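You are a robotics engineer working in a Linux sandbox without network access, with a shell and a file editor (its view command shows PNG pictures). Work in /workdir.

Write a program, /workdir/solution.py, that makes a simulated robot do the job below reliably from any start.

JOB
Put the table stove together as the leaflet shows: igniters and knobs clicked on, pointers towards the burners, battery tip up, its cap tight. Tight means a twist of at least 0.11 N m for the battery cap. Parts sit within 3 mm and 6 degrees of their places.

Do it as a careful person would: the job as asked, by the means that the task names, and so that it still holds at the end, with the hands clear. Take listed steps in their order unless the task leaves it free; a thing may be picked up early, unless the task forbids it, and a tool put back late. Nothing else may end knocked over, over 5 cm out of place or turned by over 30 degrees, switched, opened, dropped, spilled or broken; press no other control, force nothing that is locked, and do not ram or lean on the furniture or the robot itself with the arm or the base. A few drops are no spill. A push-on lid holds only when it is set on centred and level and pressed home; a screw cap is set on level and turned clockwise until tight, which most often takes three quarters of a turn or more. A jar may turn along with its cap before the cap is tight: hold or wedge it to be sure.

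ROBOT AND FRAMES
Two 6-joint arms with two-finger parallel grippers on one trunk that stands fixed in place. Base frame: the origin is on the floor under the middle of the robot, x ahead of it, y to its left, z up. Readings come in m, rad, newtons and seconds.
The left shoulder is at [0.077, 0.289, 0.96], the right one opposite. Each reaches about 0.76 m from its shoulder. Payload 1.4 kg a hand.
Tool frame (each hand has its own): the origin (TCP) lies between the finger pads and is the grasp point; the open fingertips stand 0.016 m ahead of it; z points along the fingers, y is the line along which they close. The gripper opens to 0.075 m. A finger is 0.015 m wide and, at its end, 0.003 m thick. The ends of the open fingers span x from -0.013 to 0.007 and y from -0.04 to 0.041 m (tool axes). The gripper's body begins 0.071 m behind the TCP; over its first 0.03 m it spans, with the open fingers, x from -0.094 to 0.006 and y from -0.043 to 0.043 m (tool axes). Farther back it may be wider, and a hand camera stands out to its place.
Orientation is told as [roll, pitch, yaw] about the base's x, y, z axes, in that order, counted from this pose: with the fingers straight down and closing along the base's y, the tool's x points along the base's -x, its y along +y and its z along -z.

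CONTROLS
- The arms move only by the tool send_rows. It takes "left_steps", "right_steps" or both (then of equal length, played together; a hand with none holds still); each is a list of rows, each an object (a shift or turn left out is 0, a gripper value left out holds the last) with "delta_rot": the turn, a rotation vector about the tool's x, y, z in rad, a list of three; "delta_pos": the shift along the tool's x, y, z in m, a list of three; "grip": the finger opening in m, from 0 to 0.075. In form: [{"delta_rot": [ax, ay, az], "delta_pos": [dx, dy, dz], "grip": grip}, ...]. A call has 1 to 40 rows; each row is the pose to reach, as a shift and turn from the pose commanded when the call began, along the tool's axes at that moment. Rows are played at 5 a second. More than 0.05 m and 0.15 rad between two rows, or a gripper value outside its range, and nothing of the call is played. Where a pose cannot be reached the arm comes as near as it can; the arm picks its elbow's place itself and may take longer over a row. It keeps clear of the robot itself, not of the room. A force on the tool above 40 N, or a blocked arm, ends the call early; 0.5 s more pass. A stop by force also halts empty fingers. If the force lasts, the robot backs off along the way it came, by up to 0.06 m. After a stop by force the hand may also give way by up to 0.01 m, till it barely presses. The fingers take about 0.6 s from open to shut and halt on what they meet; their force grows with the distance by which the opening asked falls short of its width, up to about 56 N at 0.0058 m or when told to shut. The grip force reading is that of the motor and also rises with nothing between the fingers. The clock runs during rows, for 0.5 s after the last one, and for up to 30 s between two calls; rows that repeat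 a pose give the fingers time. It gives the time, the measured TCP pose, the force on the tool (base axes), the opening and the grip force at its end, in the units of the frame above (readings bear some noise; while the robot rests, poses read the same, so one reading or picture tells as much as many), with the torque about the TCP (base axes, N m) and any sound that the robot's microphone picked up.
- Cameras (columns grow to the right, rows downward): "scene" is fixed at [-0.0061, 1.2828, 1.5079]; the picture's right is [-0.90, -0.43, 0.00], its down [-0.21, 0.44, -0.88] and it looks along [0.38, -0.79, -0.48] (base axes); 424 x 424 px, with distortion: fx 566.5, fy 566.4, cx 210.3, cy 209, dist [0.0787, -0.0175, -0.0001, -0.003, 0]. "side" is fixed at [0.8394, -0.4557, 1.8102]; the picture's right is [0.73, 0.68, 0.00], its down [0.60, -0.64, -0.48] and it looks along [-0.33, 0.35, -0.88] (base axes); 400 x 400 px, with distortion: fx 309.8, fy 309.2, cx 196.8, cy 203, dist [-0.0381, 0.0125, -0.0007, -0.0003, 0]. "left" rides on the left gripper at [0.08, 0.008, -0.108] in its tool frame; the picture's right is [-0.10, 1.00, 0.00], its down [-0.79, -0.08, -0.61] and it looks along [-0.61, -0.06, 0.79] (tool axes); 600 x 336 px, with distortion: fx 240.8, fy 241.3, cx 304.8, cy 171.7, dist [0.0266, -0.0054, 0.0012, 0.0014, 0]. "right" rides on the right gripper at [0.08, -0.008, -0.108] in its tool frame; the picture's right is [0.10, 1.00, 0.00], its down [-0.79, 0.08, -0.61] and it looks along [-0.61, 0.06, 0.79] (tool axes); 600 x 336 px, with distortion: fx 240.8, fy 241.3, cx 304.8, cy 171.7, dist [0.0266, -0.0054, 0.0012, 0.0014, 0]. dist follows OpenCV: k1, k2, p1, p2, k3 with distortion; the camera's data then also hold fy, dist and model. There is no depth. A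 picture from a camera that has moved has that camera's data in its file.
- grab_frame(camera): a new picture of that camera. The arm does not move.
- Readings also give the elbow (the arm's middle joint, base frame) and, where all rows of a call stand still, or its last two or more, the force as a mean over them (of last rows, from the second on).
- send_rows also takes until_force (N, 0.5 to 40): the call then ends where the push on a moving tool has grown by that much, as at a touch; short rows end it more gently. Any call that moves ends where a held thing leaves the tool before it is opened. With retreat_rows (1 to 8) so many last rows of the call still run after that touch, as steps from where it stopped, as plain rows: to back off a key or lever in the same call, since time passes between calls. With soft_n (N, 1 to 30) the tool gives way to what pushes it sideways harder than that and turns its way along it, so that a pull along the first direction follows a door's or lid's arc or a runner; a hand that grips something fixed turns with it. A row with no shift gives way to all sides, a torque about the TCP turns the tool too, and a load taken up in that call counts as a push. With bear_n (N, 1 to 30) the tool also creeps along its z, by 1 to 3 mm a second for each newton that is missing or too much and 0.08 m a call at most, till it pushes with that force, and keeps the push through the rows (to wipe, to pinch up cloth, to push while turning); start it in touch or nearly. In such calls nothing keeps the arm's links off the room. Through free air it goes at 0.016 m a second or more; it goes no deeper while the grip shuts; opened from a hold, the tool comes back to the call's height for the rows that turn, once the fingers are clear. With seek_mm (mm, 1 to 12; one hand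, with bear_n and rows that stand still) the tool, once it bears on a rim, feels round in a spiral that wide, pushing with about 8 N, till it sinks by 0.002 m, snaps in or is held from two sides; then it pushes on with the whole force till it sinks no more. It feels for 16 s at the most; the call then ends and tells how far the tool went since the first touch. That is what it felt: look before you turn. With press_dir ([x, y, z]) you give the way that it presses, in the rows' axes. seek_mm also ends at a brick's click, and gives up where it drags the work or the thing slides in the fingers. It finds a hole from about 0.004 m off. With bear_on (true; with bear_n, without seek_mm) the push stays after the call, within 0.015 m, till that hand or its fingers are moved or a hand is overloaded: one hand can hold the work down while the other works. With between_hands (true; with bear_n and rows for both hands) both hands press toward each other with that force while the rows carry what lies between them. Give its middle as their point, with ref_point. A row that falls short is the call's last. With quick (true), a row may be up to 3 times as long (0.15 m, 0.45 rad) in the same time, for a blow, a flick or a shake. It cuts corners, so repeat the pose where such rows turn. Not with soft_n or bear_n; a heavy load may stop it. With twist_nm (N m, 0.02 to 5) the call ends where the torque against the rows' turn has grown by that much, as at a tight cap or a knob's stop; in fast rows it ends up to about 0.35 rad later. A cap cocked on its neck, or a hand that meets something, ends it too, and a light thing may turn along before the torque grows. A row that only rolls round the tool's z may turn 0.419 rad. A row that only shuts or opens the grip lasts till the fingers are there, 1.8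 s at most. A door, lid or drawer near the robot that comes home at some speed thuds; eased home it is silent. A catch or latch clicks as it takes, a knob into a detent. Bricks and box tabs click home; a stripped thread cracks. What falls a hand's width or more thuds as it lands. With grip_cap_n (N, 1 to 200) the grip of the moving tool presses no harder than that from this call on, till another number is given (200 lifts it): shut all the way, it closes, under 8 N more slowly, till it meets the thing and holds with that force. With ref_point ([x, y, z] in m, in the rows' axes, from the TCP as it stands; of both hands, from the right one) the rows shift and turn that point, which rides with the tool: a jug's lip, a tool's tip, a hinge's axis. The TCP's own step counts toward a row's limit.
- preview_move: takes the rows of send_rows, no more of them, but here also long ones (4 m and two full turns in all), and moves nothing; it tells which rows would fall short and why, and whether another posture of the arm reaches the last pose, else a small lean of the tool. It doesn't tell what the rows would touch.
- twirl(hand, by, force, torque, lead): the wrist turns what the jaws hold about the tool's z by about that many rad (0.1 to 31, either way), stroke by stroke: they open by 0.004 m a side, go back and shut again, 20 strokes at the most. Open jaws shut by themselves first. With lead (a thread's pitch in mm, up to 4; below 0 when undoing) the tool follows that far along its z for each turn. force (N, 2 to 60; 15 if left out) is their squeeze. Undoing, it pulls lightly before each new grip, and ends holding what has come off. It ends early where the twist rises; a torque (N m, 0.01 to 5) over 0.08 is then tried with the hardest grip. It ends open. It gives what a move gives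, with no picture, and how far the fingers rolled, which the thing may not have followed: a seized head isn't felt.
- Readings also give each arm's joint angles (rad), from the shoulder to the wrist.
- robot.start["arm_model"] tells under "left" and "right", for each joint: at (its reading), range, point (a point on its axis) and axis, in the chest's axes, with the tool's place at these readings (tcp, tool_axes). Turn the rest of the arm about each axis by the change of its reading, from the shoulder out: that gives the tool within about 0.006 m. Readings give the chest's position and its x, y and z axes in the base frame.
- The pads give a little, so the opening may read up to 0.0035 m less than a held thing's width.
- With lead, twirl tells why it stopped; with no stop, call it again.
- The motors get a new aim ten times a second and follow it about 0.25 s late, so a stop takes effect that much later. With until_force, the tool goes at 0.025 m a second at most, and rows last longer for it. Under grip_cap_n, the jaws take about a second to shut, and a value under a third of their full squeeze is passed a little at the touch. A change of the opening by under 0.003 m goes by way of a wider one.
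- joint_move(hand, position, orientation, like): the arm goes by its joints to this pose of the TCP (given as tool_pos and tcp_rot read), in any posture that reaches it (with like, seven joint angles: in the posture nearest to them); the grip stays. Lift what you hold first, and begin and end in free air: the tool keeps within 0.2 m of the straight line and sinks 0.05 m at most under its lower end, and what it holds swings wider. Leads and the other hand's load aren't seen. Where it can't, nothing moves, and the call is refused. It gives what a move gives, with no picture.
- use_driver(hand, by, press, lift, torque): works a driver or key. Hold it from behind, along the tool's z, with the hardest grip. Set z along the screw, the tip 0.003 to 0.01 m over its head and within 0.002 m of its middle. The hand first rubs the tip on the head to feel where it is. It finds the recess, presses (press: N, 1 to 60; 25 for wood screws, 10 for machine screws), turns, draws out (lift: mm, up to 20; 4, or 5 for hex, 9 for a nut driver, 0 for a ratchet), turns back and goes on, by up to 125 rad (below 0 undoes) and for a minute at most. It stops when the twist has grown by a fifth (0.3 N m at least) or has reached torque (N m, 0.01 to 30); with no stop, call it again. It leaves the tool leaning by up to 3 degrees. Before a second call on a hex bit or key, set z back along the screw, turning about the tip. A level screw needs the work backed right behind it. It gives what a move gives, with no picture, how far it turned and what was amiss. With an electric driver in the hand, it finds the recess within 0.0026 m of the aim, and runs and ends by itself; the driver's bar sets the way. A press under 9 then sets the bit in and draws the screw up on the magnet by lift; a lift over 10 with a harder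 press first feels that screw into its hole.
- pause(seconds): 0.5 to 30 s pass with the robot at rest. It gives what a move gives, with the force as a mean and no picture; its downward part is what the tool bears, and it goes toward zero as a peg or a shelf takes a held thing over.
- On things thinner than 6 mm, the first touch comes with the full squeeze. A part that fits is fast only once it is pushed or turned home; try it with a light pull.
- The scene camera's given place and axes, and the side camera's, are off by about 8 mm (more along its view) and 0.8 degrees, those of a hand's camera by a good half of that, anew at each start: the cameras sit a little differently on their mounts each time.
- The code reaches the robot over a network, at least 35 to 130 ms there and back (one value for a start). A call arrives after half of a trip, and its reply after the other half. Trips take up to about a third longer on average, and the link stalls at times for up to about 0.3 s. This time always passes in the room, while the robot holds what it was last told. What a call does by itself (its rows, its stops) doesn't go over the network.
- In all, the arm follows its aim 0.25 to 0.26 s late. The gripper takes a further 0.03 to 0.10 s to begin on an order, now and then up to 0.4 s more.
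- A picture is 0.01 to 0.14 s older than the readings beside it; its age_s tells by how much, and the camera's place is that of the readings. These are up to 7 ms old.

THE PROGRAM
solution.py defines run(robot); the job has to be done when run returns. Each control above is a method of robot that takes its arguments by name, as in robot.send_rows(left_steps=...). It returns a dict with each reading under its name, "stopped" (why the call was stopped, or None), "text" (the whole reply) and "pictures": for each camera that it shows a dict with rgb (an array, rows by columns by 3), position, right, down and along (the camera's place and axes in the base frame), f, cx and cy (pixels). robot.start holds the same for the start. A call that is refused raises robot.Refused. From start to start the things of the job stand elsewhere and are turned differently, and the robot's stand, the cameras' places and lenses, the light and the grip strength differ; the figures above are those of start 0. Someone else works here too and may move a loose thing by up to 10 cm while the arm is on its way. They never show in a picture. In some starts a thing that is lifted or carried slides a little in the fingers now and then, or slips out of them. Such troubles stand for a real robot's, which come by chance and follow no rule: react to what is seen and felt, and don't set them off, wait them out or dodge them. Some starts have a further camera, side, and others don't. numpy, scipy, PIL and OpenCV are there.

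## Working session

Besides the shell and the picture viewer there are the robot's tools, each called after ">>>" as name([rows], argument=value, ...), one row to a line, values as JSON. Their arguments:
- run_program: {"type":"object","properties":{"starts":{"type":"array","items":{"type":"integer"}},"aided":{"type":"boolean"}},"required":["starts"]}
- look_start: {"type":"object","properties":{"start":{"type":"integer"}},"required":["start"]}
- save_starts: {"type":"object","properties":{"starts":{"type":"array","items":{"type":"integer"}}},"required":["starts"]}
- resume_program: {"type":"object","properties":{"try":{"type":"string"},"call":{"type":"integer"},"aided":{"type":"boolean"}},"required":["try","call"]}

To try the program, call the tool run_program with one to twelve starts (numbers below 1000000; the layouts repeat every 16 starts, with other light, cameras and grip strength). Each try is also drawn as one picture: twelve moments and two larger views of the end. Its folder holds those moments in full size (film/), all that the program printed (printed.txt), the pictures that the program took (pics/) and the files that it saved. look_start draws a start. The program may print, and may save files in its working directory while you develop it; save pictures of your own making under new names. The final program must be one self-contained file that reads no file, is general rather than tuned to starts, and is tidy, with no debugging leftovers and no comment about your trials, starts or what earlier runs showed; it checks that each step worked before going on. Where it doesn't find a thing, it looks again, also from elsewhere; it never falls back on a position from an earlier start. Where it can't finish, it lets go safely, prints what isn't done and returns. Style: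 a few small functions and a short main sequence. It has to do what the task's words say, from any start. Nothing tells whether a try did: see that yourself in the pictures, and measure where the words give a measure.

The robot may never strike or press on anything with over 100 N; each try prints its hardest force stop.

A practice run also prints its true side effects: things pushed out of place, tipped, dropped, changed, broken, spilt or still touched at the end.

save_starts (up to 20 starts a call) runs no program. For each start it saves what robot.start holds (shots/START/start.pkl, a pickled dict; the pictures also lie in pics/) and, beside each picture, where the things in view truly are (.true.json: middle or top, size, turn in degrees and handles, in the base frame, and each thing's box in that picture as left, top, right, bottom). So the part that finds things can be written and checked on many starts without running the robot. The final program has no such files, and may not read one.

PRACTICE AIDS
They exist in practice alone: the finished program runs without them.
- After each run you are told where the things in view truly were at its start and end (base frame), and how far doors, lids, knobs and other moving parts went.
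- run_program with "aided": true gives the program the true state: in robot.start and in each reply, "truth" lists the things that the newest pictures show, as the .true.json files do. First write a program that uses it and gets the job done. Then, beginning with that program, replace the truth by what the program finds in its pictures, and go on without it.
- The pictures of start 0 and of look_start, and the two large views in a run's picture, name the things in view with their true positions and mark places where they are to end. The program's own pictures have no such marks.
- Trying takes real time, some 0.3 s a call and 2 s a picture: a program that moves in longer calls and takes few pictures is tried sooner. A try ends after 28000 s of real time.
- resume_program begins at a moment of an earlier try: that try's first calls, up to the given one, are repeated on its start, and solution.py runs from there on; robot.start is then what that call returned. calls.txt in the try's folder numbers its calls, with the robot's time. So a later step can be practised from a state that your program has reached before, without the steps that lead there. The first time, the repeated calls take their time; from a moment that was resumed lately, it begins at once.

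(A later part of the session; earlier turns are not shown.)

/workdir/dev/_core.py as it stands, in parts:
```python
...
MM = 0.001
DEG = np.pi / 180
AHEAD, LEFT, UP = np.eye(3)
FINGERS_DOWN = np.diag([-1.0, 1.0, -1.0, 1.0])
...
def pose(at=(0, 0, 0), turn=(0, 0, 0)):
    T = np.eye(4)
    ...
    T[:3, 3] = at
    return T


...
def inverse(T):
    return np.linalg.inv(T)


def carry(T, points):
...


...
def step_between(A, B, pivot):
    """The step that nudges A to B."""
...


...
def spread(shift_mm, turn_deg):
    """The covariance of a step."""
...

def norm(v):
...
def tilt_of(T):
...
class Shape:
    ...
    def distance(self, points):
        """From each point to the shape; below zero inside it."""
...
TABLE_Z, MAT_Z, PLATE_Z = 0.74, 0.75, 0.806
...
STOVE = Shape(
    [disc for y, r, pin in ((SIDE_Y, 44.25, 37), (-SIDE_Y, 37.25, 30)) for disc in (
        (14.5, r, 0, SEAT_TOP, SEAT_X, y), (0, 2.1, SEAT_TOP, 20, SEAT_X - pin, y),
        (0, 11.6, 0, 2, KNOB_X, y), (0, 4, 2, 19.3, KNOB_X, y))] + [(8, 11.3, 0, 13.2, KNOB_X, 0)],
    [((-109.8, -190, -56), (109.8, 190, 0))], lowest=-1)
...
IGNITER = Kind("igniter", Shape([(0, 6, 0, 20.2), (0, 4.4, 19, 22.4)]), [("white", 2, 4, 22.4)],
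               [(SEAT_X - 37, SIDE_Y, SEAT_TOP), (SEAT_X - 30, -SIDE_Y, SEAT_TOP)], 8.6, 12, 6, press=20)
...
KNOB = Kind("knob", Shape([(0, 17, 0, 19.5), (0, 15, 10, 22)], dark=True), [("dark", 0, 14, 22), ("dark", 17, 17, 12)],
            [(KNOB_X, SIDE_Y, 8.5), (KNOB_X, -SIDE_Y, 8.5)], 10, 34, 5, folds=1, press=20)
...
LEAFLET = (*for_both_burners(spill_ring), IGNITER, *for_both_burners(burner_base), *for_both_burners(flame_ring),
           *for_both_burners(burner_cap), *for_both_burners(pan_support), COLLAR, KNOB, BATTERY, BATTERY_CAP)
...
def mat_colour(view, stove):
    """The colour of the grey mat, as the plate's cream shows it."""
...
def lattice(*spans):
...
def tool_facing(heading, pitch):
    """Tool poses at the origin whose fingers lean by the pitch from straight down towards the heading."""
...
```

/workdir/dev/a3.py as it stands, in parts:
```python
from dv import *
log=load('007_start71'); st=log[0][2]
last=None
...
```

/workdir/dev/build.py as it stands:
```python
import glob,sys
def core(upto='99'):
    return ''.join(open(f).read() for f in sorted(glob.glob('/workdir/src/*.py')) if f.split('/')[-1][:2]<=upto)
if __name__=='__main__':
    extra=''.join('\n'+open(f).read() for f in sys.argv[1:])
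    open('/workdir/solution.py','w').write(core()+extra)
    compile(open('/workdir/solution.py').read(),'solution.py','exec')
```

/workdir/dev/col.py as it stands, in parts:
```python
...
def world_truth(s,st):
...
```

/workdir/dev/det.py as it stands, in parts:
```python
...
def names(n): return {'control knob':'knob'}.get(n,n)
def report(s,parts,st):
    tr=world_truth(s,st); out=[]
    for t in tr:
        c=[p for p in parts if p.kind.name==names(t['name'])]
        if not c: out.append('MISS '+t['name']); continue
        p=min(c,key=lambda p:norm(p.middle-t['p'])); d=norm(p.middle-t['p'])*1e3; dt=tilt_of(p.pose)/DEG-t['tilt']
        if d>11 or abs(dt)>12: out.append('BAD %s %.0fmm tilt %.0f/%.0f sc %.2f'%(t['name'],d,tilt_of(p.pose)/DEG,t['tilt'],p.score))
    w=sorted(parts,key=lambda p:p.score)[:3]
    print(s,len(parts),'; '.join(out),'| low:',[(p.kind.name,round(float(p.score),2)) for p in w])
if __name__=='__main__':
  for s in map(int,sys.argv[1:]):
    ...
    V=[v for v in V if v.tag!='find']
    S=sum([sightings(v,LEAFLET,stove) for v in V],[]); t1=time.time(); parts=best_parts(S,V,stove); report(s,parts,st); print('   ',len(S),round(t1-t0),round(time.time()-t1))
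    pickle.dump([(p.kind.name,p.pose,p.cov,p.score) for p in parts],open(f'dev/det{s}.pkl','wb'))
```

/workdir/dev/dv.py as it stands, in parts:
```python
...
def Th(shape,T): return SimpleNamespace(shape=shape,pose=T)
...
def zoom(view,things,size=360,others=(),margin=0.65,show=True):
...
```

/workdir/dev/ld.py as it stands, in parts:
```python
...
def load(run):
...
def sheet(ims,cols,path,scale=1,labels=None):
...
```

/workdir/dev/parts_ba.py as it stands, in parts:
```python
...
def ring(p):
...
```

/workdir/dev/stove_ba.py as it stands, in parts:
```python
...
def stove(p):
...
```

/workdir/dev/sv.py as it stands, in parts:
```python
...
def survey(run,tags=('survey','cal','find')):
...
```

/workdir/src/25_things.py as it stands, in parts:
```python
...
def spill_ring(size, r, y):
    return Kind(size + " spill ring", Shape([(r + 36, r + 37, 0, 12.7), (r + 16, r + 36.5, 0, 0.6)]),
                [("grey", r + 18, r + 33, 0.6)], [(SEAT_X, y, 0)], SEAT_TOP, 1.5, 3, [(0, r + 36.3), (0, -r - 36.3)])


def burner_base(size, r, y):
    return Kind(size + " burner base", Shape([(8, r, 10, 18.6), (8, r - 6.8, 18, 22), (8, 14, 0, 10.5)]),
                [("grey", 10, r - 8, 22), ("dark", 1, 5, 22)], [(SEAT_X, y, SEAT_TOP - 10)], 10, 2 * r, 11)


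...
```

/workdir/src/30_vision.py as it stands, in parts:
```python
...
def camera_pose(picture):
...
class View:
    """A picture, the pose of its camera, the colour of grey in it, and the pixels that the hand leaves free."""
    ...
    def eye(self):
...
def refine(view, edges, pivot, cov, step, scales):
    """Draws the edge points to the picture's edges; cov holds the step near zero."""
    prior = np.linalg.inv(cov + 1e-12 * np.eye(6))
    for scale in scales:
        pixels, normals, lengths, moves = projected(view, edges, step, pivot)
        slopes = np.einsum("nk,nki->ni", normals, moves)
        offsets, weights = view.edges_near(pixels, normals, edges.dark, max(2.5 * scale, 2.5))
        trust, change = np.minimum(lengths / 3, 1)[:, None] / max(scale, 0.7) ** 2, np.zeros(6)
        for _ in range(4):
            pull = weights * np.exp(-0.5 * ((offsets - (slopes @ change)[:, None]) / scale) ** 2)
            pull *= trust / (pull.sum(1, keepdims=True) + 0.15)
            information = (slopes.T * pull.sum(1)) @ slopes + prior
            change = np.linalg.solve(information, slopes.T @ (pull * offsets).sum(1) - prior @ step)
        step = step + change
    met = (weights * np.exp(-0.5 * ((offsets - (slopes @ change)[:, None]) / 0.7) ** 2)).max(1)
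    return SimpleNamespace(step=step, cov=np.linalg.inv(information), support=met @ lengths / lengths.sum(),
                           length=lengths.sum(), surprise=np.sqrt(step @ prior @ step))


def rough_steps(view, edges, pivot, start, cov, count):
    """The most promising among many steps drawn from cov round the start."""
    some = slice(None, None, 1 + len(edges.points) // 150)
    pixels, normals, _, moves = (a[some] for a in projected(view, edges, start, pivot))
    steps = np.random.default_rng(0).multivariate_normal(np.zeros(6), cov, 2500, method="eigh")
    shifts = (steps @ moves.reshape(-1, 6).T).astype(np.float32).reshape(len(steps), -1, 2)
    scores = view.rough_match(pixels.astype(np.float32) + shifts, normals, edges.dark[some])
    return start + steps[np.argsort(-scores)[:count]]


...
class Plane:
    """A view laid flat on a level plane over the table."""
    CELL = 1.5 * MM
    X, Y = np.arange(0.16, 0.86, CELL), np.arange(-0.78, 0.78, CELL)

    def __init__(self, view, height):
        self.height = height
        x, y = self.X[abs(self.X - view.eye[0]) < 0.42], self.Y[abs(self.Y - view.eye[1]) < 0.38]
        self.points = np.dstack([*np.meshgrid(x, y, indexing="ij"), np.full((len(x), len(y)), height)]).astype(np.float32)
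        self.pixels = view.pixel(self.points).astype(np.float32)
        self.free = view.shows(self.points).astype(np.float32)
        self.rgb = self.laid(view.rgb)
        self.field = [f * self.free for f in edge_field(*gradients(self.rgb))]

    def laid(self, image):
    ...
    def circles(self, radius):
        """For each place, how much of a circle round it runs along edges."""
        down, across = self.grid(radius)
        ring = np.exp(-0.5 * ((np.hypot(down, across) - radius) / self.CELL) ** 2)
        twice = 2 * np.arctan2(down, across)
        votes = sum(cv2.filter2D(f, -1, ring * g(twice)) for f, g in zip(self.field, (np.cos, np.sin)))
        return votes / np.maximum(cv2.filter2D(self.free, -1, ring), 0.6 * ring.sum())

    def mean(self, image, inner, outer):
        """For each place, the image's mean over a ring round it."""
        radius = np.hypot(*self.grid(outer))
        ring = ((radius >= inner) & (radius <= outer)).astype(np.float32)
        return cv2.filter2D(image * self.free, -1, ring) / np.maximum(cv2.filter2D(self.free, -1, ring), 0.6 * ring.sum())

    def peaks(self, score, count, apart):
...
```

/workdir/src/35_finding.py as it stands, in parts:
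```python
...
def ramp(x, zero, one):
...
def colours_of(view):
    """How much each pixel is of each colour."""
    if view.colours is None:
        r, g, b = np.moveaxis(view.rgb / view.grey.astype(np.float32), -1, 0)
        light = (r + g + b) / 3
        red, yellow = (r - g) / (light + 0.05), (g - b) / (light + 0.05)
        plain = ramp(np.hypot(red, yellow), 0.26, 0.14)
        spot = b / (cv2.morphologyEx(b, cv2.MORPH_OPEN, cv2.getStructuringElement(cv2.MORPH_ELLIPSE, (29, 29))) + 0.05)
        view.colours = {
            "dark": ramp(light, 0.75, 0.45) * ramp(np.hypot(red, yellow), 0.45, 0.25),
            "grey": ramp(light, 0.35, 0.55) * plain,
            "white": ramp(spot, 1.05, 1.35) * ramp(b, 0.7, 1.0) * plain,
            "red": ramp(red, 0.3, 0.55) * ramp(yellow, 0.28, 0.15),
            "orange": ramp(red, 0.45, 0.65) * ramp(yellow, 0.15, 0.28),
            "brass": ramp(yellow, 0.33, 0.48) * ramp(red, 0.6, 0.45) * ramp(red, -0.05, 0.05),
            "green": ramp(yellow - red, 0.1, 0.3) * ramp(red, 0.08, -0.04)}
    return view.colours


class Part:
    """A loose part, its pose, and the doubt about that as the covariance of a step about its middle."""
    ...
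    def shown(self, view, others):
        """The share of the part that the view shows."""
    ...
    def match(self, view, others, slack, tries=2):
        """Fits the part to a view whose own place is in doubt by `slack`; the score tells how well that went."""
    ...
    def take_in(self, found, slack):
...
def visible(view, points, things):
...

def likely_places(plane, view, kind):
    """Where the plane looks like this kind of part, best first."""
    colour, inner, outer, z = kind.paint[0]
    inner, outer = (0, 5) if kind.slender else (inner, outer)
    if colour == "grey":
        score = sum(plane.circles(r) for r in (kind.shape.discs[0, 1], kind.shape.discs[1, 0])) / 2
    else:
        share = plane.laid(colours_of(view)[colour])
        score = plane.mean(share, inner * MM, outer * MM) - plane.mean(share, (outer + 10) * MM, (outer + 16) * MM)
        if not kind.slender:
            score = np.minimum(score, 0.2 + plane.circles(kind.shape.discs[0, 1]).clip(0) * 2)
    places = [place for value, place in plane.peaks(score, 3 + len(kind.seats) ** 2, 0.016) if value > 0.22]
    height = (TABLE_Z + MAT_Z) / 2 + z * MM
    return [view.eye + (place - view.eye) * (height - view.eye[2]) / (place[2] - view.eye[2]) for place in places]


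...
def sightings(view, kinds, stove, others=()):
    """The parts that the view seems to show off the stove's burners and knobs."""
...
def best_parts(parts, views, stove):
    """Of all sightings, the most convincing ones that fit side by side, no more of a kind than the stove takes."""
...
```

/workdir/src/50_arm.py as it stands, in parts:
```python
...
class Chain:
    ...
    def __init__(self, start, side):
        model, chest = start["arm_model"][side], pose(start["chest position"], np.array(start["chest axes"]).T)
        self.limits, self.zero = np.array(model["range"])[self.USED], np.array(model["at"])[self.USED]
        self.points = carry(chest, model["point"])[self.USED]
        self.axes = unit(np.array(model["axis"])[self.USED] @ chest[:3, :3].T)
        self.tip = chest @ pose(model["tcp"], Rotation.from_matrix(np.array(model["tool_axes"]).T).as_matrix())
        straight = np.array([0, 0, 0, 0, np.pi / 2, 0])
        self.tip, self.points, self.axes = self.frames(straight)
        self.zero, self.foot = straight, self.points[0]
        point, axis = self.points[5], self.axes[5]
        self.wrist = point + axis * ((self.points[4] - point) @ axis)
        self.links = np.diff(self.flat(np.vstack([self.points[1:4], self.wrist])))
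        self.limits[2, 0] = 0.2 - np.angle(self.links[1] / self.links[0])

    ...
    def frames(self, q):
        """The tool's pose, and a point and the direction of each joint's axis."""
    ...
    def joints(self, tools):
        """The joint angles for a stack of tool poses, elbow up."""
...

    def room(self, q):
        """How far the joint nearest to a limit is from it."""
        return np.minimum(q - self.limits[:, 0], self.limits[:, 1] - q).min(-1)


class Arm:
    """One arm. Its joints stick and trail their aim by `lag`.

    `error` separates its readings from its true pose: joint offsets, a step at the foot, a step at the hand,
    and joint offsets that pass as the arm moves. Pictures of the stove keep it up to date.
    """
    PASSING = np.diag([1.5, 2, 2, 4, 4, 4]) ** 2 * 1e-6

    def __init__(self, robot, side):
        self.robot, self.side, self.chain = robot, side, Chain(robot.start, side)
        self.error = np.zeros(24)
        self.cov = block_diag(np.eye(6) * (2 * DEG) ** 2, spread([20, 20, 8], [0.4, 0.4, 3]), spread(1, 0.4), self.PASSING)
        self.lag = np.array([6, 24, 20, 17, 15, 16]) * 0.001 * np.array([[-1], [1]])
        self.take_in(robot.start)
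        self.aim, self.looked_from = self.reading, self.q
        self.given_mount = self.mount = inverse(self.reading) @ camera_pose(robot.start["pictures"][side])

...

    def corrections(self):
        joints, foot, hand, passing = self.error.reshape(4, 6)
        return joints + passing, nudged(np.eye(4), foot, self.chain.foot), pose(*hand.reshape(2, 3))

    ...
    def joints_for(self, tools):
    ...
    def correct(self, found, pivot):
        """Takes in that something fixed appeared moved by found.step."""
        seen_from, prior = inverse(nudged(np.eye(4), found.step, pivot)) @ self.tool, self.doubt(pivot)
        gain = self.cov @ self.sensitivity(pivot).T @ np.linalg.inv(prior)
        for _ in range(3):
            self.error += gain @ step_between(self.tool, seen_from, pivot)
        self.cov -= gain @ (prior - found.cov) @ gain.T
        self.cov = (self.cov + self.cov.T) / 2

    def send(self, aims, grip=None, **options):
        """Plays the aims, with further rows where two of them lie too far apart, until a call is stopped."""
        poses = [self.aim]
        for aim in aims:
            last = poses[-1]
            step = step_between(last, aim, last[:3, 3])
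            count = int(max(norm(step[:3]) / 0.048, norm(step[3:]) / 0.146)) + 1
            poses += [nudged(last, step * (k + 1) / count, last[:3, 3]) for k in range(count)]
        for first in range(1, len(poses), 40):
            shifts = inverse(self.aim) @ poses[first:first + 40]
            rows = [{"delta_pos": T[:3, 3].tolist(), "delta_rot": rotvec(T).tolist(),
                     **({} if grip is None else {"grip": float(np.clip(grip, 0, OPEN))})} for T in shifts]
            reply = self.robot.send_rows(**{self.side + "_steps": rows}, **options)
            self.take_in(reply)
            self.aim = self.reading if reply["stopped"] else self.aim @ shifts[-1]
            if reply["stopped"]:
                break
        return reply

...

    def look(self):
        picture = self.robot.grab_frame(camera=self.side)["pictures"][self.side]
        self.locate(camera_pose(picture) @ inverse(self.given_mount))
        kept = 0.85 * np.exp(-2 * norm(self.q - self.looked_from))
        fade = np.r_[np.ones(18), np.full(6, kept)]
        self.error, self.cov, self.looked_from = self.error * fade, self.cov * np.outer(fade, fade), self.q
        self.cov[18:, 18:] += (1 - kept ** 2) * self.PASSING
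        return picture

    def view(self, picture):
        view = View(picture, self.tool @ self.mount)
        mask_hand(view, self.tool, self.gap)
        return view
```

```bash
cd /workdir; python - <<'E'
p='/workdir/src/35_finding.py'; s=open(p).read()
i=s.index('def likely_places')
s=s[:i]+'''def likely_places(view, kinds):
    """For each kind, where the view looks like it, and how much."""
    plane, places = Plane(view, MAT_Z + 0.01), {}
    for kind in kinds:
        colour, inner, outer, z = kind.paint[0]
        inner, outer = (0, 5) if kind.slender else (inner, outer)
        share = plane.laid(colours_of(view)[colour])
        if colour == "grey":
            score = plane.circles(kind.shape.discs[0, 1]) + plane.circles(kind.shape.discs[1, 0])
            score *= plane.mean(share, inner * MM, outer * MM)
        else:
            around = (outer + 10, outer + 16) if kind.slender else (kind.shape.radius / MM + 5, kind.shape.radius / MM + 10)
            score = plane.mean(share, inner * MM, outer * MM) - plane.mean(share, *np.array(around) * MM)
            if not kind.slender:
                score = np.minimum(score, 0.2 + plane.circles(kind.shape.discs[0, 1]).clip(0) * 2)
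        height = (TABLE_Z + MAT_Z) / 2 + z * MM
        places[kind] = [(value, view.eye + (place - view.eye) * (height - view.eye[2]) / (place[2] - view.eye[2]))
                        for value, place in plane.peaks(score, 4 * len(kind.seats) + 2, 0.016) if value > 0.2]
    return places


def guesses_at(place, kind, view):
    """The ways in which a part of this kind may stand, lean over the mat's edge or lie, with its paint at the place."""
    ray, z = (place - view.eye) / (place - view.eye)[2], kind.paint[0][3] * MM
    leans = [(0, 0)] + [(0.3, way) for way in np.arange(4) * np.pi / 2 if kind.folds != 4]
    if kind.slender:
        leans = [(0, 0)] + [(np.pi / 2, way) for way in np.arange(12) * np.pi / 6]
    for (lean, way), yaw in itertools.product(leans, (0, 30, 60) if kind.folds == 4 else (0,)):
        turn, lying = pose(turn=UP * way) @ pose(turn=LEFT * lean) @ pose(turn=UP * (yaw * DEG - way)), lean > 1
        cov = spread([2.5, 2.5, 1], [8, 8, 12 if lying else 1] if lean else [3, 3, 10 if kind.folds == 4 else 1])
        cov[:3, :3] += np.outer(ray, ray) * (5 * MM) ** 2
        paint_at = place + ray * (kind.shape.radius - z if lying else 0)
        yield Part(kind, pose(paint_at) @ turn @ pose(-UP * (0.42 * kind.shape.top if lying else z)), cov)


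def best_pose(guesses, views, others, slack):
    """The guess that the views, in their order, bear out best, improved by them."""
    for part in guesses:
        part.scores = []
    for view, kept in zip(views, (3, 2, 2, 1, 1)):
        for part in guesses:
            found = part.match(view, others, slack, 0 if part.lying else 2)
            part.scores.append(found.score - 0.004 * found.surprise ** 2)
            if found.score > 0.25:
                part.take_in(found, slack)
            part.score = sum(part.scores) / (len(part.scores) + 0.3) - 0.04 * (tilt_of(part.pose) > 8 * DEG)
        guesses = sorted(guesses, key=lambda part: -part.score)[:kept]
    return guesses[0]


def candidates(kind, views, places, stove, slack):
    """Parts of this kind at the places on which the views agree most."""
    votes = [(value, place, view) for view, found in zip(views, places) for value, place in found[kind]
             if visible(view, place[None], [stove])[0] and STOVE.distance(carry(inverse(stove.pose), place[None]))[0] > 0]
    ranked = []
    for value, place, view in votes:
        showing = [other for other in views if norm(other.eye - place) < 0.52 and visible(other, place[None], [stove])[0]]
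        agreeing = sum(max([v for v, p, by in votes if by is other and norm(p - place) < 0.018], default=0) for other in showing)
        ranked.append((agreeing / (len(showing) + 1) + 0.1 * value - 0.2 * norm(view.eye - place), place, view, showing))
    parts, taken = [], []
    for _, place, view, showing in sorted(ranked, key=lambda entry: -entry[0]):
        if len(taken) < 3 * len(kind.seats) and all(norm(place - other) > 0.018 for other in taken):
            taken.append(place)
            guesses = list(guesses_at(place, kind, view))
            showing = [other for other in showing if other is not view and guesses[0].shown(other, [stove]) > 0.6]
            parts.append(best_pose(guesses, [view, *sorted(showing, key=lambda other: norm(other.eye - place))], [stove], slack))
    return parts


def overlap(a, b):
    return norm(a.middle - b.middle) < max(a.shape.radius, b.shape.radius, 0.012)


def find_parts(kinds, views, stove, slack=spread(2, 0.5)):
    """The most convincing parts that fit side by side, no more of a kind than the stove takes."""
    places, chosen = [likely_places(view, kinds) for view in views], []
    parts = [part for kind in kinds for part in candidates(kind, views, places, stove, slack)]
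    for part in sorted(parts, key=lambda part: -part.score):
        if (part.score > 0.25 and sum(other.kind is part.kind for other in chosen) < len(part.kind.seats)
                and not any(overlap(part, other) for other in chosen)):
            chosen.append(part)
    return chosen


'''
open(p,'w').write(s)
p='/workdir/dev/det.py'; s=open(p).read()
s=s.replace("S=sum([sightings(v,LEAFLET,stove) for v in V],[]); t1=time.time(); parts=best_parts(S,V,stove); report(s,parts,st); print('   ',len(S),round(t1-t0),round(time.time()-t1))","parts=find_parts(LEAFLET,V,stove); print(round(time.time()-t0),'s',end=' '); report(s,parts,st)")
open(p,'w').write(s)
E
python -m cProfile -s cumtime dev/det.py 16 | head -32 | cut -c1-150 | tail -27; python dev/det.py 18 20 22 24 26 > /tmp/o1 & python dev/det.py 17 19 21 23 25 27; wait; cat /tmp/o1
```

```text
   ncalls  tottime  percall  cumtime  percall filename:lineno(function)
    383/1    0.004    0.000   35.405   35.405 {built-in method builtins.exec}
        1    0.001    0.001   35.405   35.405 det.py:1(<module>)
        1    0.001    0.001   34.638   34.638 _core.py:599(find_parts)
       20    0.102    0.005   21.161    1.058 _core.py:526(likely_places)
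     2060   18.542    0.009   18.542    0.009 {filter2D}
       15    0.035    0.002   13.474    0.898 _core.py:576(candidates)
       52    0.009    0.000   11.255    0.216 _core.py:561(best_pose)
      575    0.008    0.000   11.204    0.019 _core.py:505(match)
      575    0.018    0.000   10.630    0.018 _core.py:388(fit)
      340    0.174    0.001    9.639    0.028 _core.py:422(circles)
      520    0.147    0.000    9.432    0.018 _core.py:430(mean)
     2014    0.800    0.000    6.566    0.003 _core.py:359(refine)
     1827    0.054    0.000    6.444    0.004 {built-in method builtins.sum}
     1020    0.018    0.000    6.265    0.006 _core.py:427(<genexpr>)
18711/10077    0.010    0.000    4.624    0.000 {built-in method builtins.max}
     2014    0.005    0.000    4.613    0.002 _core.py:395(<genexpr>)
     6617    0.867    0.000    2.939    0.000 _core.py:301(edges_near)
      432    0.350    0.001    2.823    0.007 _core.py:378(rough_steps)
      432    0.064    0.000    2.226    0.005 _core.py:316(rough_match)
    12088    0.053    0.000    2.155    0.000 _core.py:518(visible)
   314353    2.120    0.000    2.120    0.000 {method 'reduce' of 'numpy.ufunc' objects}
    14536    1.486    0.000    2.081    0.000 _core.py:294(at)
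     7049    0.388    0.000    2.023    0.000 _core.py:345(projected)
    15531    0.652    0.000    1.641    0.000 _core.py:149(hides)
   113786    0.091    0.000    1.353    0.000 _core.py:71(norm)
   130709    0.068    0.000    1.299    0.000 {method 'sum' of 'numpy.ndarray' objects}
35 s 17 16 MISS large burner base; MISS large burner cap | low: [('knob', 0.4), ('igniter', 0.41), ('battery', 0.5)]
33 s 19 15 MISS large burner base; BAD igniter 314mm tilt 2/0 sc 0.41; BAD control knob 452mm tilt 21/0 sc 0.44 | low: [('igniter', 0.41), ('knob', 0.44), ('small burner base', 0.54)]
34 s 21 17 BAD igniter 13mm tilt 1/90 sc 0.36 | low: [('igniter', 0.36), ('igniter', 0.47), ('large burner base', 0.49)]
32 s 23 16 MISS small burner cap; BAD igniter 213mm tilt 2/0 sc 0.59 | low: [('battery cap', 0.53), ('igniter', 0.59), ('large burner base', 0.61)]
32 s 25 17 BAD small burner base 13mm tilt 2/0 sc 0.55; BAD igniter 402mm tilt 2/82 sc 0.54 | low: [('igniter', 0.54), ('small burner base', 0.55), ('battery cap', 0.57)]
33 s 27 16 MISS large spill ring; MISS small flame ring; BAD igniter 402mm tilt 92/0 sc 0.39 | low: [('igniter', 0.39), ('battery cap', 0.4), ('igniter', 0.55)]
33 s 18 18 BAD small spill ring 12mm tilt 1/0 sc 0.56; BAD igniter 12mm tilt 7/90 sc 0.46 | low: [('igniter', 0.46), ('igniter', 0.51), ('small spill ring', 0.56)]
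35 s 20 17 BAD small burner cap 104mm tilt 32/0 sc 0.45; BAD battery 21mm tilt 89/45 sc 0.41; BAD igniter 276mm tilt 92/0 sc 0.39 | low: [('igniter', 0.28), ('igniter', 0.39), ('battery', 0.41)]
33 s 22 17  | low: [('igniter', 0.33), ('battery cap', 0.48), ('igniter', 0.53)]
31 s 24 16 MISS small burner base; BAD igniter 120mm tilt 7/0 sc 0.52 | low: [('igniter', 0.31), ('igniter', 0.52), ('small flame ring', 0.59)]
33 s 26 17 BAD igniter 451mm tilt 92/0 sc 0.26 | low: [('igniter', 0.26), ('battery cap', 0.44), ('large burner base', 0.55)]
```

```bash
cd /workdir; cat > dev/t.py <<'E'
from det import *
import _core
ims=[];lab=[]
for s,name in ((17,'large burner base'),(17,'large burner cap'),(19,'large burner base'),(19,'control knob'),(23,'small burner cap'),(27,'large spill ring'),(27,'small flame ring'),(24,'small burner base'),(20,'small burner cap'),(23,'igniter'),(24,'igniter'),(26,'igniter'),(20,'igniter')):
    V,st=survey(f'006_start{s}'); stove=Th(STOVE,st); t=[t for t in world_truth(s,st) if t['name']==name][0]; kind=[k for k in LEAFLET if k.name==names(name)][0]
    for side in ('left','right'):
        W=[v for v in V if v.side==side]; g=mat_colour([v for v in W if v.tag=='cal'][0],stove)
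        for v in W: v.grey=g
    W=sorted([v for v in V if v.tag!='find' and visible(v,t['p'][None],[stove])[0] and norm(v.eye-t['p'])<0.52],key=lambda v:norm(v.eye-t['p'])); out=[]
    for v in W[:5]:
        pl=likely_places(v,[kind])[kind]; p=Part(kind,pose(t['p']-UP*kind.shape.top/2),spread(3,3)); f=p.match(v,[stove],spread(1,0.3))
        out.append('%.2f/sh%.1f/sup%.2f/sc%.2f'%(max([a for a,b in pl if norm(b-t['p'])<0.025],default=0),p.shown(v,[stove]),f.support,f.score))
    print(s,name,t['p'][:2],*out)
E
python dev/t.py
```

```text
17 large burner base [0.42 0.32] 0.00/sh0.8/sup0.36/sc0.36 0.00/sh0.9/sup0.42/sc0.42
17 large burner cap [0.51 0.53] 0.71/sh1.0/sup0.98/sc0.98
19 large burner base [0.25 0.21] 0.00/sh0.9/sup0.34/sc0.34 0.90/sh1.0/sup0.51/sc0.51 0.58/sh1.0/sup0.31/sc0.30 0.00/sh1.0/sup0.23/sc0.23 0.00/sh1.0/sup0.32/sc0.27
19 control knob [0.31 0.47] 0.00/sh1.0/sup0.97/sc0.57 0.00/sh1.0/sup0.92/sc0.92
23 small burner cap [ 0.45 -0.59]
27 large spill ring [0.7 0.2] 0.98/sh1.0/sup0.74/sc0.74 1.02/sh0.8/sup0.78/sc0.78 1.08/sh1.0/sup0.81/sc0.81 0.00/sh0.6/sup0.84/sc0.84 0.00/sh0.6/sup0.81/sc0.81
27 small flame ring [ 0.54 -0.61]
24 small burner base [ 0.3 -0.3] 0.00/sh0.8/sup0.61/sc0.61
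20 small burner cap [ 0.43 -0.57]
23 igniter [ 0.34 -0.05] 0.79/sh1.0/sup0.56/sc0.56 0.00/sh1.0/sup0.53/sc0.53 0.89/sh1.0/sup0.58/sc0.58 0.79/sh1.0/sup0.63/sc0.63
24 igniter [ 0.3  -0.05] 0.93/sh1.0/sup0.70/sc0.70 0.90/sh1.0/sup0.39/sc0.39 0.98/sh1.0/sup0.64/sc0.64 0.97/sh0.7/sup0.68/sc0.00
26 igniter [0.31 0.11] 0.76/sh1.0/sup0.63/sc0.63 0.88/sh1.0/sup0.43/sc0.43 0.00/sh1.0/sup0.57/sc0.57 0.76/sh0.6/sup0.39/sc0.39 0.68/sh0.7/sup0.55/sc0.55
20 igniter [0.42 0.17] 0.98/sh1.0/sup0.58/sc0.58 0.81/sh1.0/sup0.62/sc0.62 0.00/sh0.8/sup0.49/sc0.49 0.00/sh1.0/sup0.55/sc0.46 0.00/sh1.0/sup0.56/sc0.36
```

```bash
cd /workdir; cat >> dev/det.py <<'E'
def prepared(s):
    V,st=survey(f'006_start{s}'); stove=Th(STOVE,st)
    for side in ('left','right'):
        W=[v for v in V if v.side==side]; g=mat_colour([v for v in W if v.tag=='cal'][0],stove)
        for v in W: v.grey=g
    return [v for v in V if v.tag!='find'],stove
def show(parts,V,stove,size=150):
    ims=[];lab=[]
    for p in parts:
        v=min(V,key=lambda v:norm(v.eye-p.middle)+(p.shown(v,[stove])<0.7)); ims.append(zoom(v,[p],size,margin=1.1)); lab.append('%.2f %d'%(p.score,len(p.scores)))
    return ims,lab
E
cat > dev/t.py <<'E'
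from det import *
ims=[];lab=[]
for s,kind in ((24,IGNITER),(23,IGNITER),(26,IGNITER),(20,IGNITER),(18,IGNITER),(21,IGNITER),(27,LEAFLET[0]),(19,LEAFLET[3]),(17,LEAFLET[7]),(19,KNOB)):
    V,stove=prepared(s); P=candidates(kind,V,[likely_places(v,[kind]) for v in V],stove,spread(2,0.5)); a,b=show(P,V,stove); ims+=a; lab+=b
sheet(ims,12,'v/a.png',1,lab)
E
python dev/t.py
```

```text
(no output)
```

View /workdir/v/a.png

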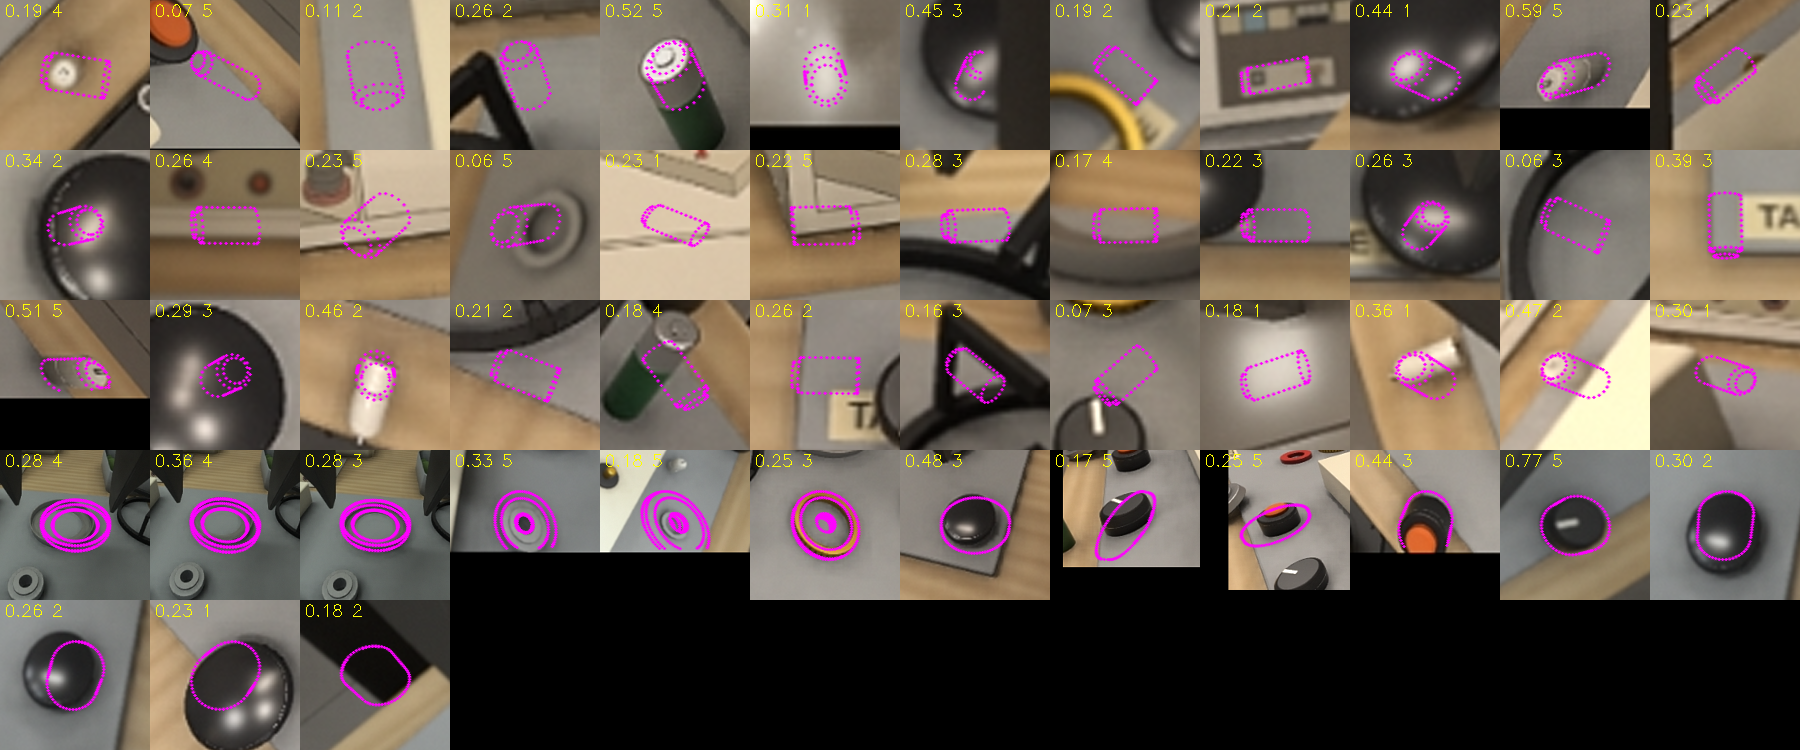

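```bash
cd /workdir; python - <<'E'
p='/workdir/src/35_finding.py'; s=open(p).read()
s=s.replace('''spot = b / (cv2.morphologyEx(b, cv2.MORPH_OPEN, cv2.getStructuringElement(cv2.MORPH_ELLIPSE, (29, 29))) + 0.05)''','''spot = view.rgb[..., 2] / (cv2.medianBlur(view.rgb[..., 2].copy(), 55) + np.float32(1))''')
s=s.replace('''ramp(spot, 1.05, 1.35) * ramp(b, 0.7, 1.0) * plain''','''ramp(spot, 1.08, 1.3) * ramp(b, 0.75, 1.05) * plain''')
i=s.index('        inner, outer = (0, 5) if kind.slender'); j=s.index('        height = (TABLE_Z')
s=s[:i]+'''        inner, outer, around = (0, 5, 15) if kind.slender else (inner, outer, outer + 5)
        share = plane.laid(colours_of(view)[colour])
        score = plane.mean(share, inner * MM, outer * MM)
        if colour != "grey":
            score -= plane.mean(share, around * MM, (around + 5) * MM) * (2 if kind.slender else 1)
        if not kind.slender:
            score *= ramp(plane.circles(kind.shape.discs[0, 1]), -0.05, 0.6)
'''+s[j:]
s=s.replace("plane.peaks(score, 4 * len(kind.seats) + 2, 0.016) if value > 0.2]","plane.peaks(score, 5 * len(kind.seats), 0.02) if value > 0.1]")
s=s.replace("        paint_at = place","        cov[:3, :3] += np.outer(turn[:3, 2], turn[:3, 2]) * (lying * 5 * MM) ** 2\n        paint_at = place")
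s=s.replace("found = part.match(view, others, slack, 0 if part.lying else 2)","found = part.match(view, others, slack, 1 if len(guesses) > 5 else 2)")
i=s.index('def candidates')
s=s[:i]+'''def overlap(part, place, radius=0):
    return norm(part.middle - place) < max(part.shape.radius, radius, 0.012)


def candidates(kind, views, places, things, slack):
    """Parts of this kind at the places on which the views agree most."""
    def open_to(view, place):
        return norm(view.eye - place) < 0.52 and visible(view, place[None], things)[0]

    votes = [(value, place, view) for view, found in zip(views, places) for value, place in found[kind] if open_to(view, place)]
    ranked, parts, taken = [], [], []
    for value, place, view in votes:
        showing = [other for other in views if open_to(other, place)]
        agreeing = sum(max([v for v, p, by in votes if by is other and norm(p - place) < 0.018], default=0) for other in showing)
        ranked.append((agreeing / (len(showing) + 1) + 0.3 * value - 0.3 * norm(view.eye - place), place, view, showing))
    for _, place, view, showing in sorted(ranked, key=lambda entry: -entry[0]):
        if len(taken) < 3 * len(kind.seats) and all(norm(place - other) > max(kind.shape.radius, 0.018) for other in taken):
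            taken.append(place)
            guesses = list(guesses_at(place, kind, view))
            showing = [other for other in showing if other is not view and guesses[0].shown(other, things) > 0.6]
            parts.append(best_pose(guesses, [view, *sorted(showing, key=lambda other: norm(other.eye - place))], things, slack))
    return parts


def find_parts(kinds, views, things, slack=spread(2, 0.5)):
    """The most convincing parts that fit side by side; `kinds` names each kind as often as it is wanted."""
    places, chosen = [likely_places(view, set(kinds)) for view in views], []
    for group in ([kind for kind in kinds if kind is not IGNITER], [kind for kind in kinds if kind is IGNITER]):
        parts = [part for kind in dict.fromkeys(group) for part in candidates(kind, views, places, things + chosen, slack)]
        for part in sorted(parts, key=lambda part: -part.score):
            if (part.score > 0.25 and sum(other.kind is part.kind for other in chosen) < kinds.count(part.kind)
                    and not any(overlap(other, part.middle, part.shape.radius) for other in chosen)):
                chosen.append(part)
    return chosen


'''
open(p,'w').write(s)
p='/workdir/src/30_vision.py'; s=open(p).read()
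s=s.replace("CELL = 1.5 * MM","CELL = 2 * MM").replace("< 0.42], self.Y[abs(self.Y - view.eye[1]) < 0.38]","< 0.42], self.Y[abs(self.Y - view.eye[1]) < 0.42]")
s=s.replace("np.arange(0.16, 0.86, CELL), np.arange(-0.78, 0.78, CELL)","np.arange(0.12, 0.86, CELL), np.arange(-0.78, 0.78, CELL)")
s=s.replace("return votes / np.maximum(cv2.filter2D(self.free, -1, ring), 0.6 * ring.sum())","return votes / ring.sum()")
s=s.replace("return cv2.filter2D(image * self.free, -1, ring) / np.maximum(cv2.filter2D(self.free, -1, ring), 0.6 * ring.sum())","return cv2.filter2D(image * self.free, -1, ring / ring.sum())")
s=s.replace("- radius) / self.CELL) ** 2)","- radius) / (1.5 * MM)) ** 2)")
s=s.replace("multivariate_normal(np.zeros(6), cov, 2500,","multivariate_normal(np.zeros(6), cov, 300 * count,")
open(p,'w').write(s)
p='/workdir/src/25_things.py'; s=open(p).read()
s=s.replace('("grey", r + 18, r + 33, 0.6)','("grey", r + 18, r + 33, 12.7)').replace('[("grey", 10, r - 8, 22), ("dark", 1, 5, 22)]','[("dark", 0, 6, 22), ("grey", 10, r - 8, 22)]')
open(p,'w').write(s)
p='/workdir/dev/det.py'; s=open(p).read()
i=s.index("if __name__"); j=s.index("def prepared")
s=s[:i]+s[j:]+'''ALL=[k for k in LEAFLET for _ in k.seats]
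if __name__=='__main__':
  for s in map(int,sys.argv[1:]):
    t0=time.time(); V,stove=prepared(s); parts=find_parts(ALL,V,[stove]); print(round(time.time()-t0),'s',end=' '); report(s,parts,stove.pose,V)
    pickle.dump([(p.kind.name,p.pose,p.cov,p.score) for p in parts],open(f'dev/det{s}.pkl','wb'))
'''
s=s.replace("def report(s,parts,st):","def report(s,parts,st,V):").replace("        c=[p for p in parts","        if not any(norm(v.eye-t['p'])<0.5 and visible(v,t['p'][None],[Th(STOVE,st)])[0] for v in V): continue\n        c=[p for p in parts")
open(p,'w').write(s)
E
cat > dev/detall.sh <<'E'
python dev/det.py 16 18 20 22 24 26 > /tmp/o1 & sleep 1; python dev/det.py 17 19 21 23 25 27 >/tmp/o2; wait; sort -k3 /tmp/o1 /tmp/o2
E
sh dev/detall.sh
```

```text
19 s 16 18 BAD small spill ring 13mm tilt 2/0 sc 0.47; BAD small burner cap 12mm tilt 1/0 sc 0.72; BAD small pan support 16mm tilt 1/0 sc 0.75; BAD knob collar 15mm tilt 1/0 sc 0.71 | low: [('battery cap', 0.39), ('igniter', 0.45), ('battery', 0.46)]
18 s 17 17 MISS large burner base | low: [('battery', 0.52), ('igniter', 0.52), ('igniter', 0.53)]
18 s 18 17 MISS small spill ring | low: [('igniter', 0.47), ('igniter', 0.51), ('small burner base', 0.57)]
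18 s 19 16 MISS large burner base; MISS small spill ring; BAD control knob 14mm tilt 2/0 sc 0.41 | low: [('igniter', 0.31), ('knob', 0.41), ('battery cap', 0.49)]
18 s 20 17 BAD battery 317mm tilt 89/45 sc 0.39; BAD igniter 42mm tilt 1/0 sc 0.51 | low: [('igniter', 0.31), ('battery', 0.39), ('small spill ring', 0.4)]
18 s 21 18 BAD igniter 596mm tilt 94/90 sc 0.40 | low: [('igniter', 0.4), ('igniter', 0.42), ('small spill ring', 0.42)]
18 s 22 17  | low: [('igniter', 0.37), ('igniter', 0.52), ('small burner base', 0.55)]
18 s 23 17  | low: [('battery cap', 0.49), ('large spill ring', 0.5), ('igniter', 0.56)]
18 s 24 17  | low: [('igniter', 0.31), ('small burner base', 0.37), ('large pan support', 0.43)]
18 s 25 18 BAD battery 623mm tilt 92/0 sc 0.28; BAD igniter 403mm tilt 2/82 sc 0.54 | low: [('battery', 0.28), ('igniter', 0.3), ('igniter', 0.54)]
19 s 26 18  | low: [('igniter', 0.35), ('battery cap', 0.44), ('igniter', 0.48)]
19 s 27 17 BAD igniter 535mm tilt 0/0 sc 0.55 | low: [('igniter', 0.37), ('battery cap', 0.43), ('igniter', 0.55)]
```

```bash
cd /workdir
python - <<'E'
p='/workdir/src/50_arm.py'; s=open(p).read()
s=s.replace('''    def room(self, q):''','''    def sag(self, q):
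        """How far the joints give under the arm's weight without their readings showing it."""
        tool, points, axes = self.frames(q)
        masses = np.array([(points[1] + points[2]) / 2, (points[2] + points[3]) / 2, *points[4:], carry(tool, [-0.03, 0, -0.1])])
        weights = np.triu(np.ones((6, 5)), -1) * [9.8, 8.8, 3.9, 3.4, 6.9]
        torques = np.einsum("jm,jmi,ji->j", weights, np.cross(UP, masses - points[:, None]), axes)
        return torques * [0, 1.45, -0.5, 10.8, 12.2, 0] * 0.001

    def room(self, q):''')
s=s.replace("self.limits[2, 0] = 0.2 - np.angle(self.links[1] / self.links[0])","self.limits[2, 0] = 0.25")
s=s.replace('''    """One arm. Its joints stick and trail their aim by `lag`.
''','''    """One arm. Its joints stick, and trail their aim by `droop` plus or minus `friction`.
''')
s=s.replace('''    PASSING = np.diag([1.5, 2, 2, 4, 4, 4]) ** 2 * 1e-6
''','''    PASSING = np.diag([1.2, 1.2, 1.2, 2, 2, 2]) ** 2 * 1e-6
    BACKLASH, SLACK, FRICTION = np.array([[3.6, 1.5, 0.7, 0.6, 2.5, 1.5], [3, 17, 12, 10, 6, 7], [10, 27, 18, 16, 16, 16]]) * 0.001
''')
i=s.index('        self.cov = block_diag'); j=s.index('    def corrections')
s=s[:i]+'''        self.cov = block_diag(np.eye(6) * 0.03 ** 2, spread([20, 20, 1.5], [0.5, 0.5, 3]), spread(1.4, 0.4), self.PASSING)
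        self.droop, self.friction, self.grey, self.aim = np.zeros(6), self.FRICTION, None, None
        self.take_in(robot.start)
        self.looked_from = self.q
        self.given_mount = self.mount = inverse(self.reading) @ camera_pose(robot.start["pictures"][side])

    def take_in(self, reply):
        turn = Rotation.from_euler("xyz", reply[self.side + "_tcp_rot"]).as_matrix()
        self.locate(pose(reply[self.side + "_tool_pos"], turn) @ FINGERS_DOWN)
        self.gap, self.moment = reply[self.side + "_finger_gap"], np.array(reply[self.side + "_moment"])

    def locate(self, reading):
        """Takes in the tool's pose as read; with no aim known, the arm is taken to aim at that pose."""
        self.reading, self.aim = reading, reading if self.aim is None else self.aim
        read, aimed = self.chain.joints(np.array([reading, self.aim]))
        backlash = self.BACKLASH * np.tanh((aimed - read) / self.SLACK)
        self.q, self.trail = read + self.chain.sag(read) - backlash, aimed - read + backlash

'''+s[j:]
s=s.replace("        self.cov -= gain @ (prior - found.cov) @ gain.T","        self.cov -= gain @ (prior - found.cov) @ gain.T")
i=s.index('            self.take_in(reply)\n'); j=s.index('    def look(self)')
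s=s[:i]+'''            self.aim = None if reply["stopped"] or "bear_n" in options else self.aim @ shifts[-1]
            self.take_in(reply)
            if reply["stopped"]:
                break
        return reply

    def aim_for(self, q, motion=np.zeros(6)):
        """The aim that brings the joints to q at the end of this motion."""
        q = q - self.chain.sag(q) + self.droop + self.friction * np.clip(motion / 0.002, -1, 1)
        return self.chain.tool(np.clip(q, self.chain.limits[:, 0], self.chain.limits[:, 1]))

    def learn(self, goal, motion):
        miss = np.where(abs(motion) > 0.002, np.clip(goal - self.q, -0.012, 0.012), 0)
        self.droop = np.clip(self.droop + 0.4 * miss, -0.03, 0.03)
        self.friction = np.clip(self.friction + 0.2 * miss * np.sign(motion), 0.6 * self.FRICTION, 1.7 * self.FRICTION)

    def follow(self, path, grip=None, stride=0.04, rest=1, **options):
        """Moves through the joint angles of the path."""
        aims, last = [], self.q
        for q in path:
            step = step_between(self.chain.tool(last), self.chain.tool(q), self.chain.tool(last)[:3, 3])
            count = int(max(norm(step[:3]) / stride, norm(step[3:]) / 0.135, abs(q - last).max() / 0.2)) + 1
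            aims += [self.aim_for(last + (q - last) * (k + 1) / count, q - last) for k in range(count)]
            last = q
        return self.send(aims + aims[-1:] * rest, grip, **options)

    def miss(self, goal):
        step = step_between(self.tool, goal, goal[:3, 3])
        return max(norm(step[:3]), norm(step[3:]) * 0.08)

    def settle(self, goal, within, tries=4):
        """Edges up to the tool pose, learning how far the joints trail; tells whether it got there."""
        q = self.joints_for(goal)
        for _ in range(tries):
            if self.miss(goal) > within:
                motion = q - self.q
                self.follow([q], stride=0.008, rest=2)
                self.learn(q, motion)
        return self.miss(goal) < 2 * within + 0.002

'''+s[j:]
s=s.replace("view = View(picture, self.tool @ self.mount)","view = View(picture, self.tool @ self.mount, self.grey)")
open(p,'w').write(s)
E
python - <<'E'
import sys; sys.path.insert(0,'/workdir/dev')
from dv import *
st=pickle.load(open('/workdir/shots/0/start.pkl','rb')); a=Arm(SimpleNamespace(start=st),'left')
print(a.chain.limits.T, 0.2-np.angle(a.chain.links[1]/a.chain.links[0]), a.chain.foot, a.chain.sag(a.q)*1e3, abs(a.chain.links))
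log=load('007_start71')
for n,kw,r,t in log:
    if n=='send_rows' and 'bear_n' in kw: print(r['text'][:r['text'].find('time:')][:600],[k for k in r if 'left' in k and not k.startswith('left_')])
    if n=='send_rows' and r['stopped']: print(r['stopped'])
E
```

```text
[[-2.58 -1.54  0.25 -1.54  0.03 -2.06]
 [ 3.02  2.06  3.05  1.54  3.11  2.06]] 0.44047409064025866 [0.06 0.3  0.92] [ 0.   10.22 -2.37  0.68  0.58  0.  ] [0.26 0.25 0.07]
stopped in row 5 (left hand): the force on the tool passed its limit at 40 N (the readings are from after the stop); the commanded pose is now the measured one
stopped in row 3 (left hand): the arm was blocked (hand on something outside); the commanded pose is now the measured one
stopped in row 5 (left hand): the arm was blocked (hand on something outside); the commanded pose is now the measured one
stopped in row 5 (left hand): the arm was blocked (hand on something outside); the commanded pose is now the measured one
 ['left hand out of reach, approached as far as the arm can', "left joints allow a turn about the tool's z of"]
 ['left hand out of reach, approached as far as the arm can', "left joints allow a turn about the tool's z of", 'the left tool went since the first touch']
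```

```bash
cd /workdir; python - <<'E'
p='/workdir/src/50_arm.py'; s=open(p).read()
s=s.replace("self.limits[2, 0] = 0.25","self.limits[2, 0] = 0.2 - np.angle(self.links[1] / self.links[0])")
open(p,'w').write(s)
p='/workdir/src/30_vision.py'; s=open(p).read()
s=s.replace("np.minimum(lengths / 3, 1)[:, None] / max(scale, 0.7) ** 2","np.minimum(lengths / 3, 1)[:, None] / max(scale, 2) ** 2")
open(p,'w').write(s)
E
cat > dev/t.py <<'E'
from dv import *
st=pickle.load(open('/workdir/shots/0/start.pkl','rb')); rb=SimpleNamespace(start=st)
P=lattice((190,750,15),(-660,660,34),(755,755,1)); N=np.zeros(len(P),int)
S=((0.28,0.42,0,-10),(0.36,0.5,80,-10),(0.48,0.42,70,0),(0.47,0.36,-80,-10),(0.44,0.2,70,-10),(0.45,0.14,-85,-10),(0.33,0.16,0,-15),(0.3,0.3,-80,-10))
for side,sg in (('left',1),('right',-1)):
    a=Arm(rb,side)
    for x,y,h,p in S:
        T=pose([x,sg*y,0.96])@tool_facing([sg*h*DEG],[p*DEG])[0]; q=a.joints_for(T); a.q=q; v=a.view(st['pictures'][side])
        if sg>0: print(q,round(a.chain.room(q),2))
        N+=visible(v,P,[Th(STOVE,pose([0.52,0,PLATE_Z]))])&(norm(P-v.eye)<0.46)
for r in N.reshape(34,15).T[::-1,::-1]: print(''.join(str(min(x,9)) for x in r))
E
python dev/t.py
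```

```text
[-0.39  0.22  1.71  1.38  1.64 -0.38] 0.16
[-0.71  0.61  1.14  1.52  1.46  0.67] 0.02
[-0.35  0.87  0.66  1.61  1.57  0.87] -0.08
[ 0.03  0.62  1.13  1.43  1.74 -1.37] 0.11
[0.08 0.55 1.25 1.4  1.4  1.3 ] 0.14
[ 0.53  0.87  0.7   1.67  1.71 -0.95] -0.13
[0.38 0.51 1.34 1.54 1.48 0.36] -0.0
[ 0.27 -0.01  1.95  1.27  1.73 -1.12] 0.26
0000022222111110000111112222200000
0000122222332222222222232222210000
0000122222322222232222222222200000
0122133332020000000000202333312210
0122234553120000000000313553322210
1122233543340000000000433453322211
1112233543350000000000533453322111
1222346743350000000000533476331221
2212336754340000000000433576332122
2332245443345543443455423445422332
3333245455555642222465554545423333
2333345555565543223455655555433332
1233344555566543333456655554433321
2233322455564544443454655442233321
1112322444442221112232444442232111
```

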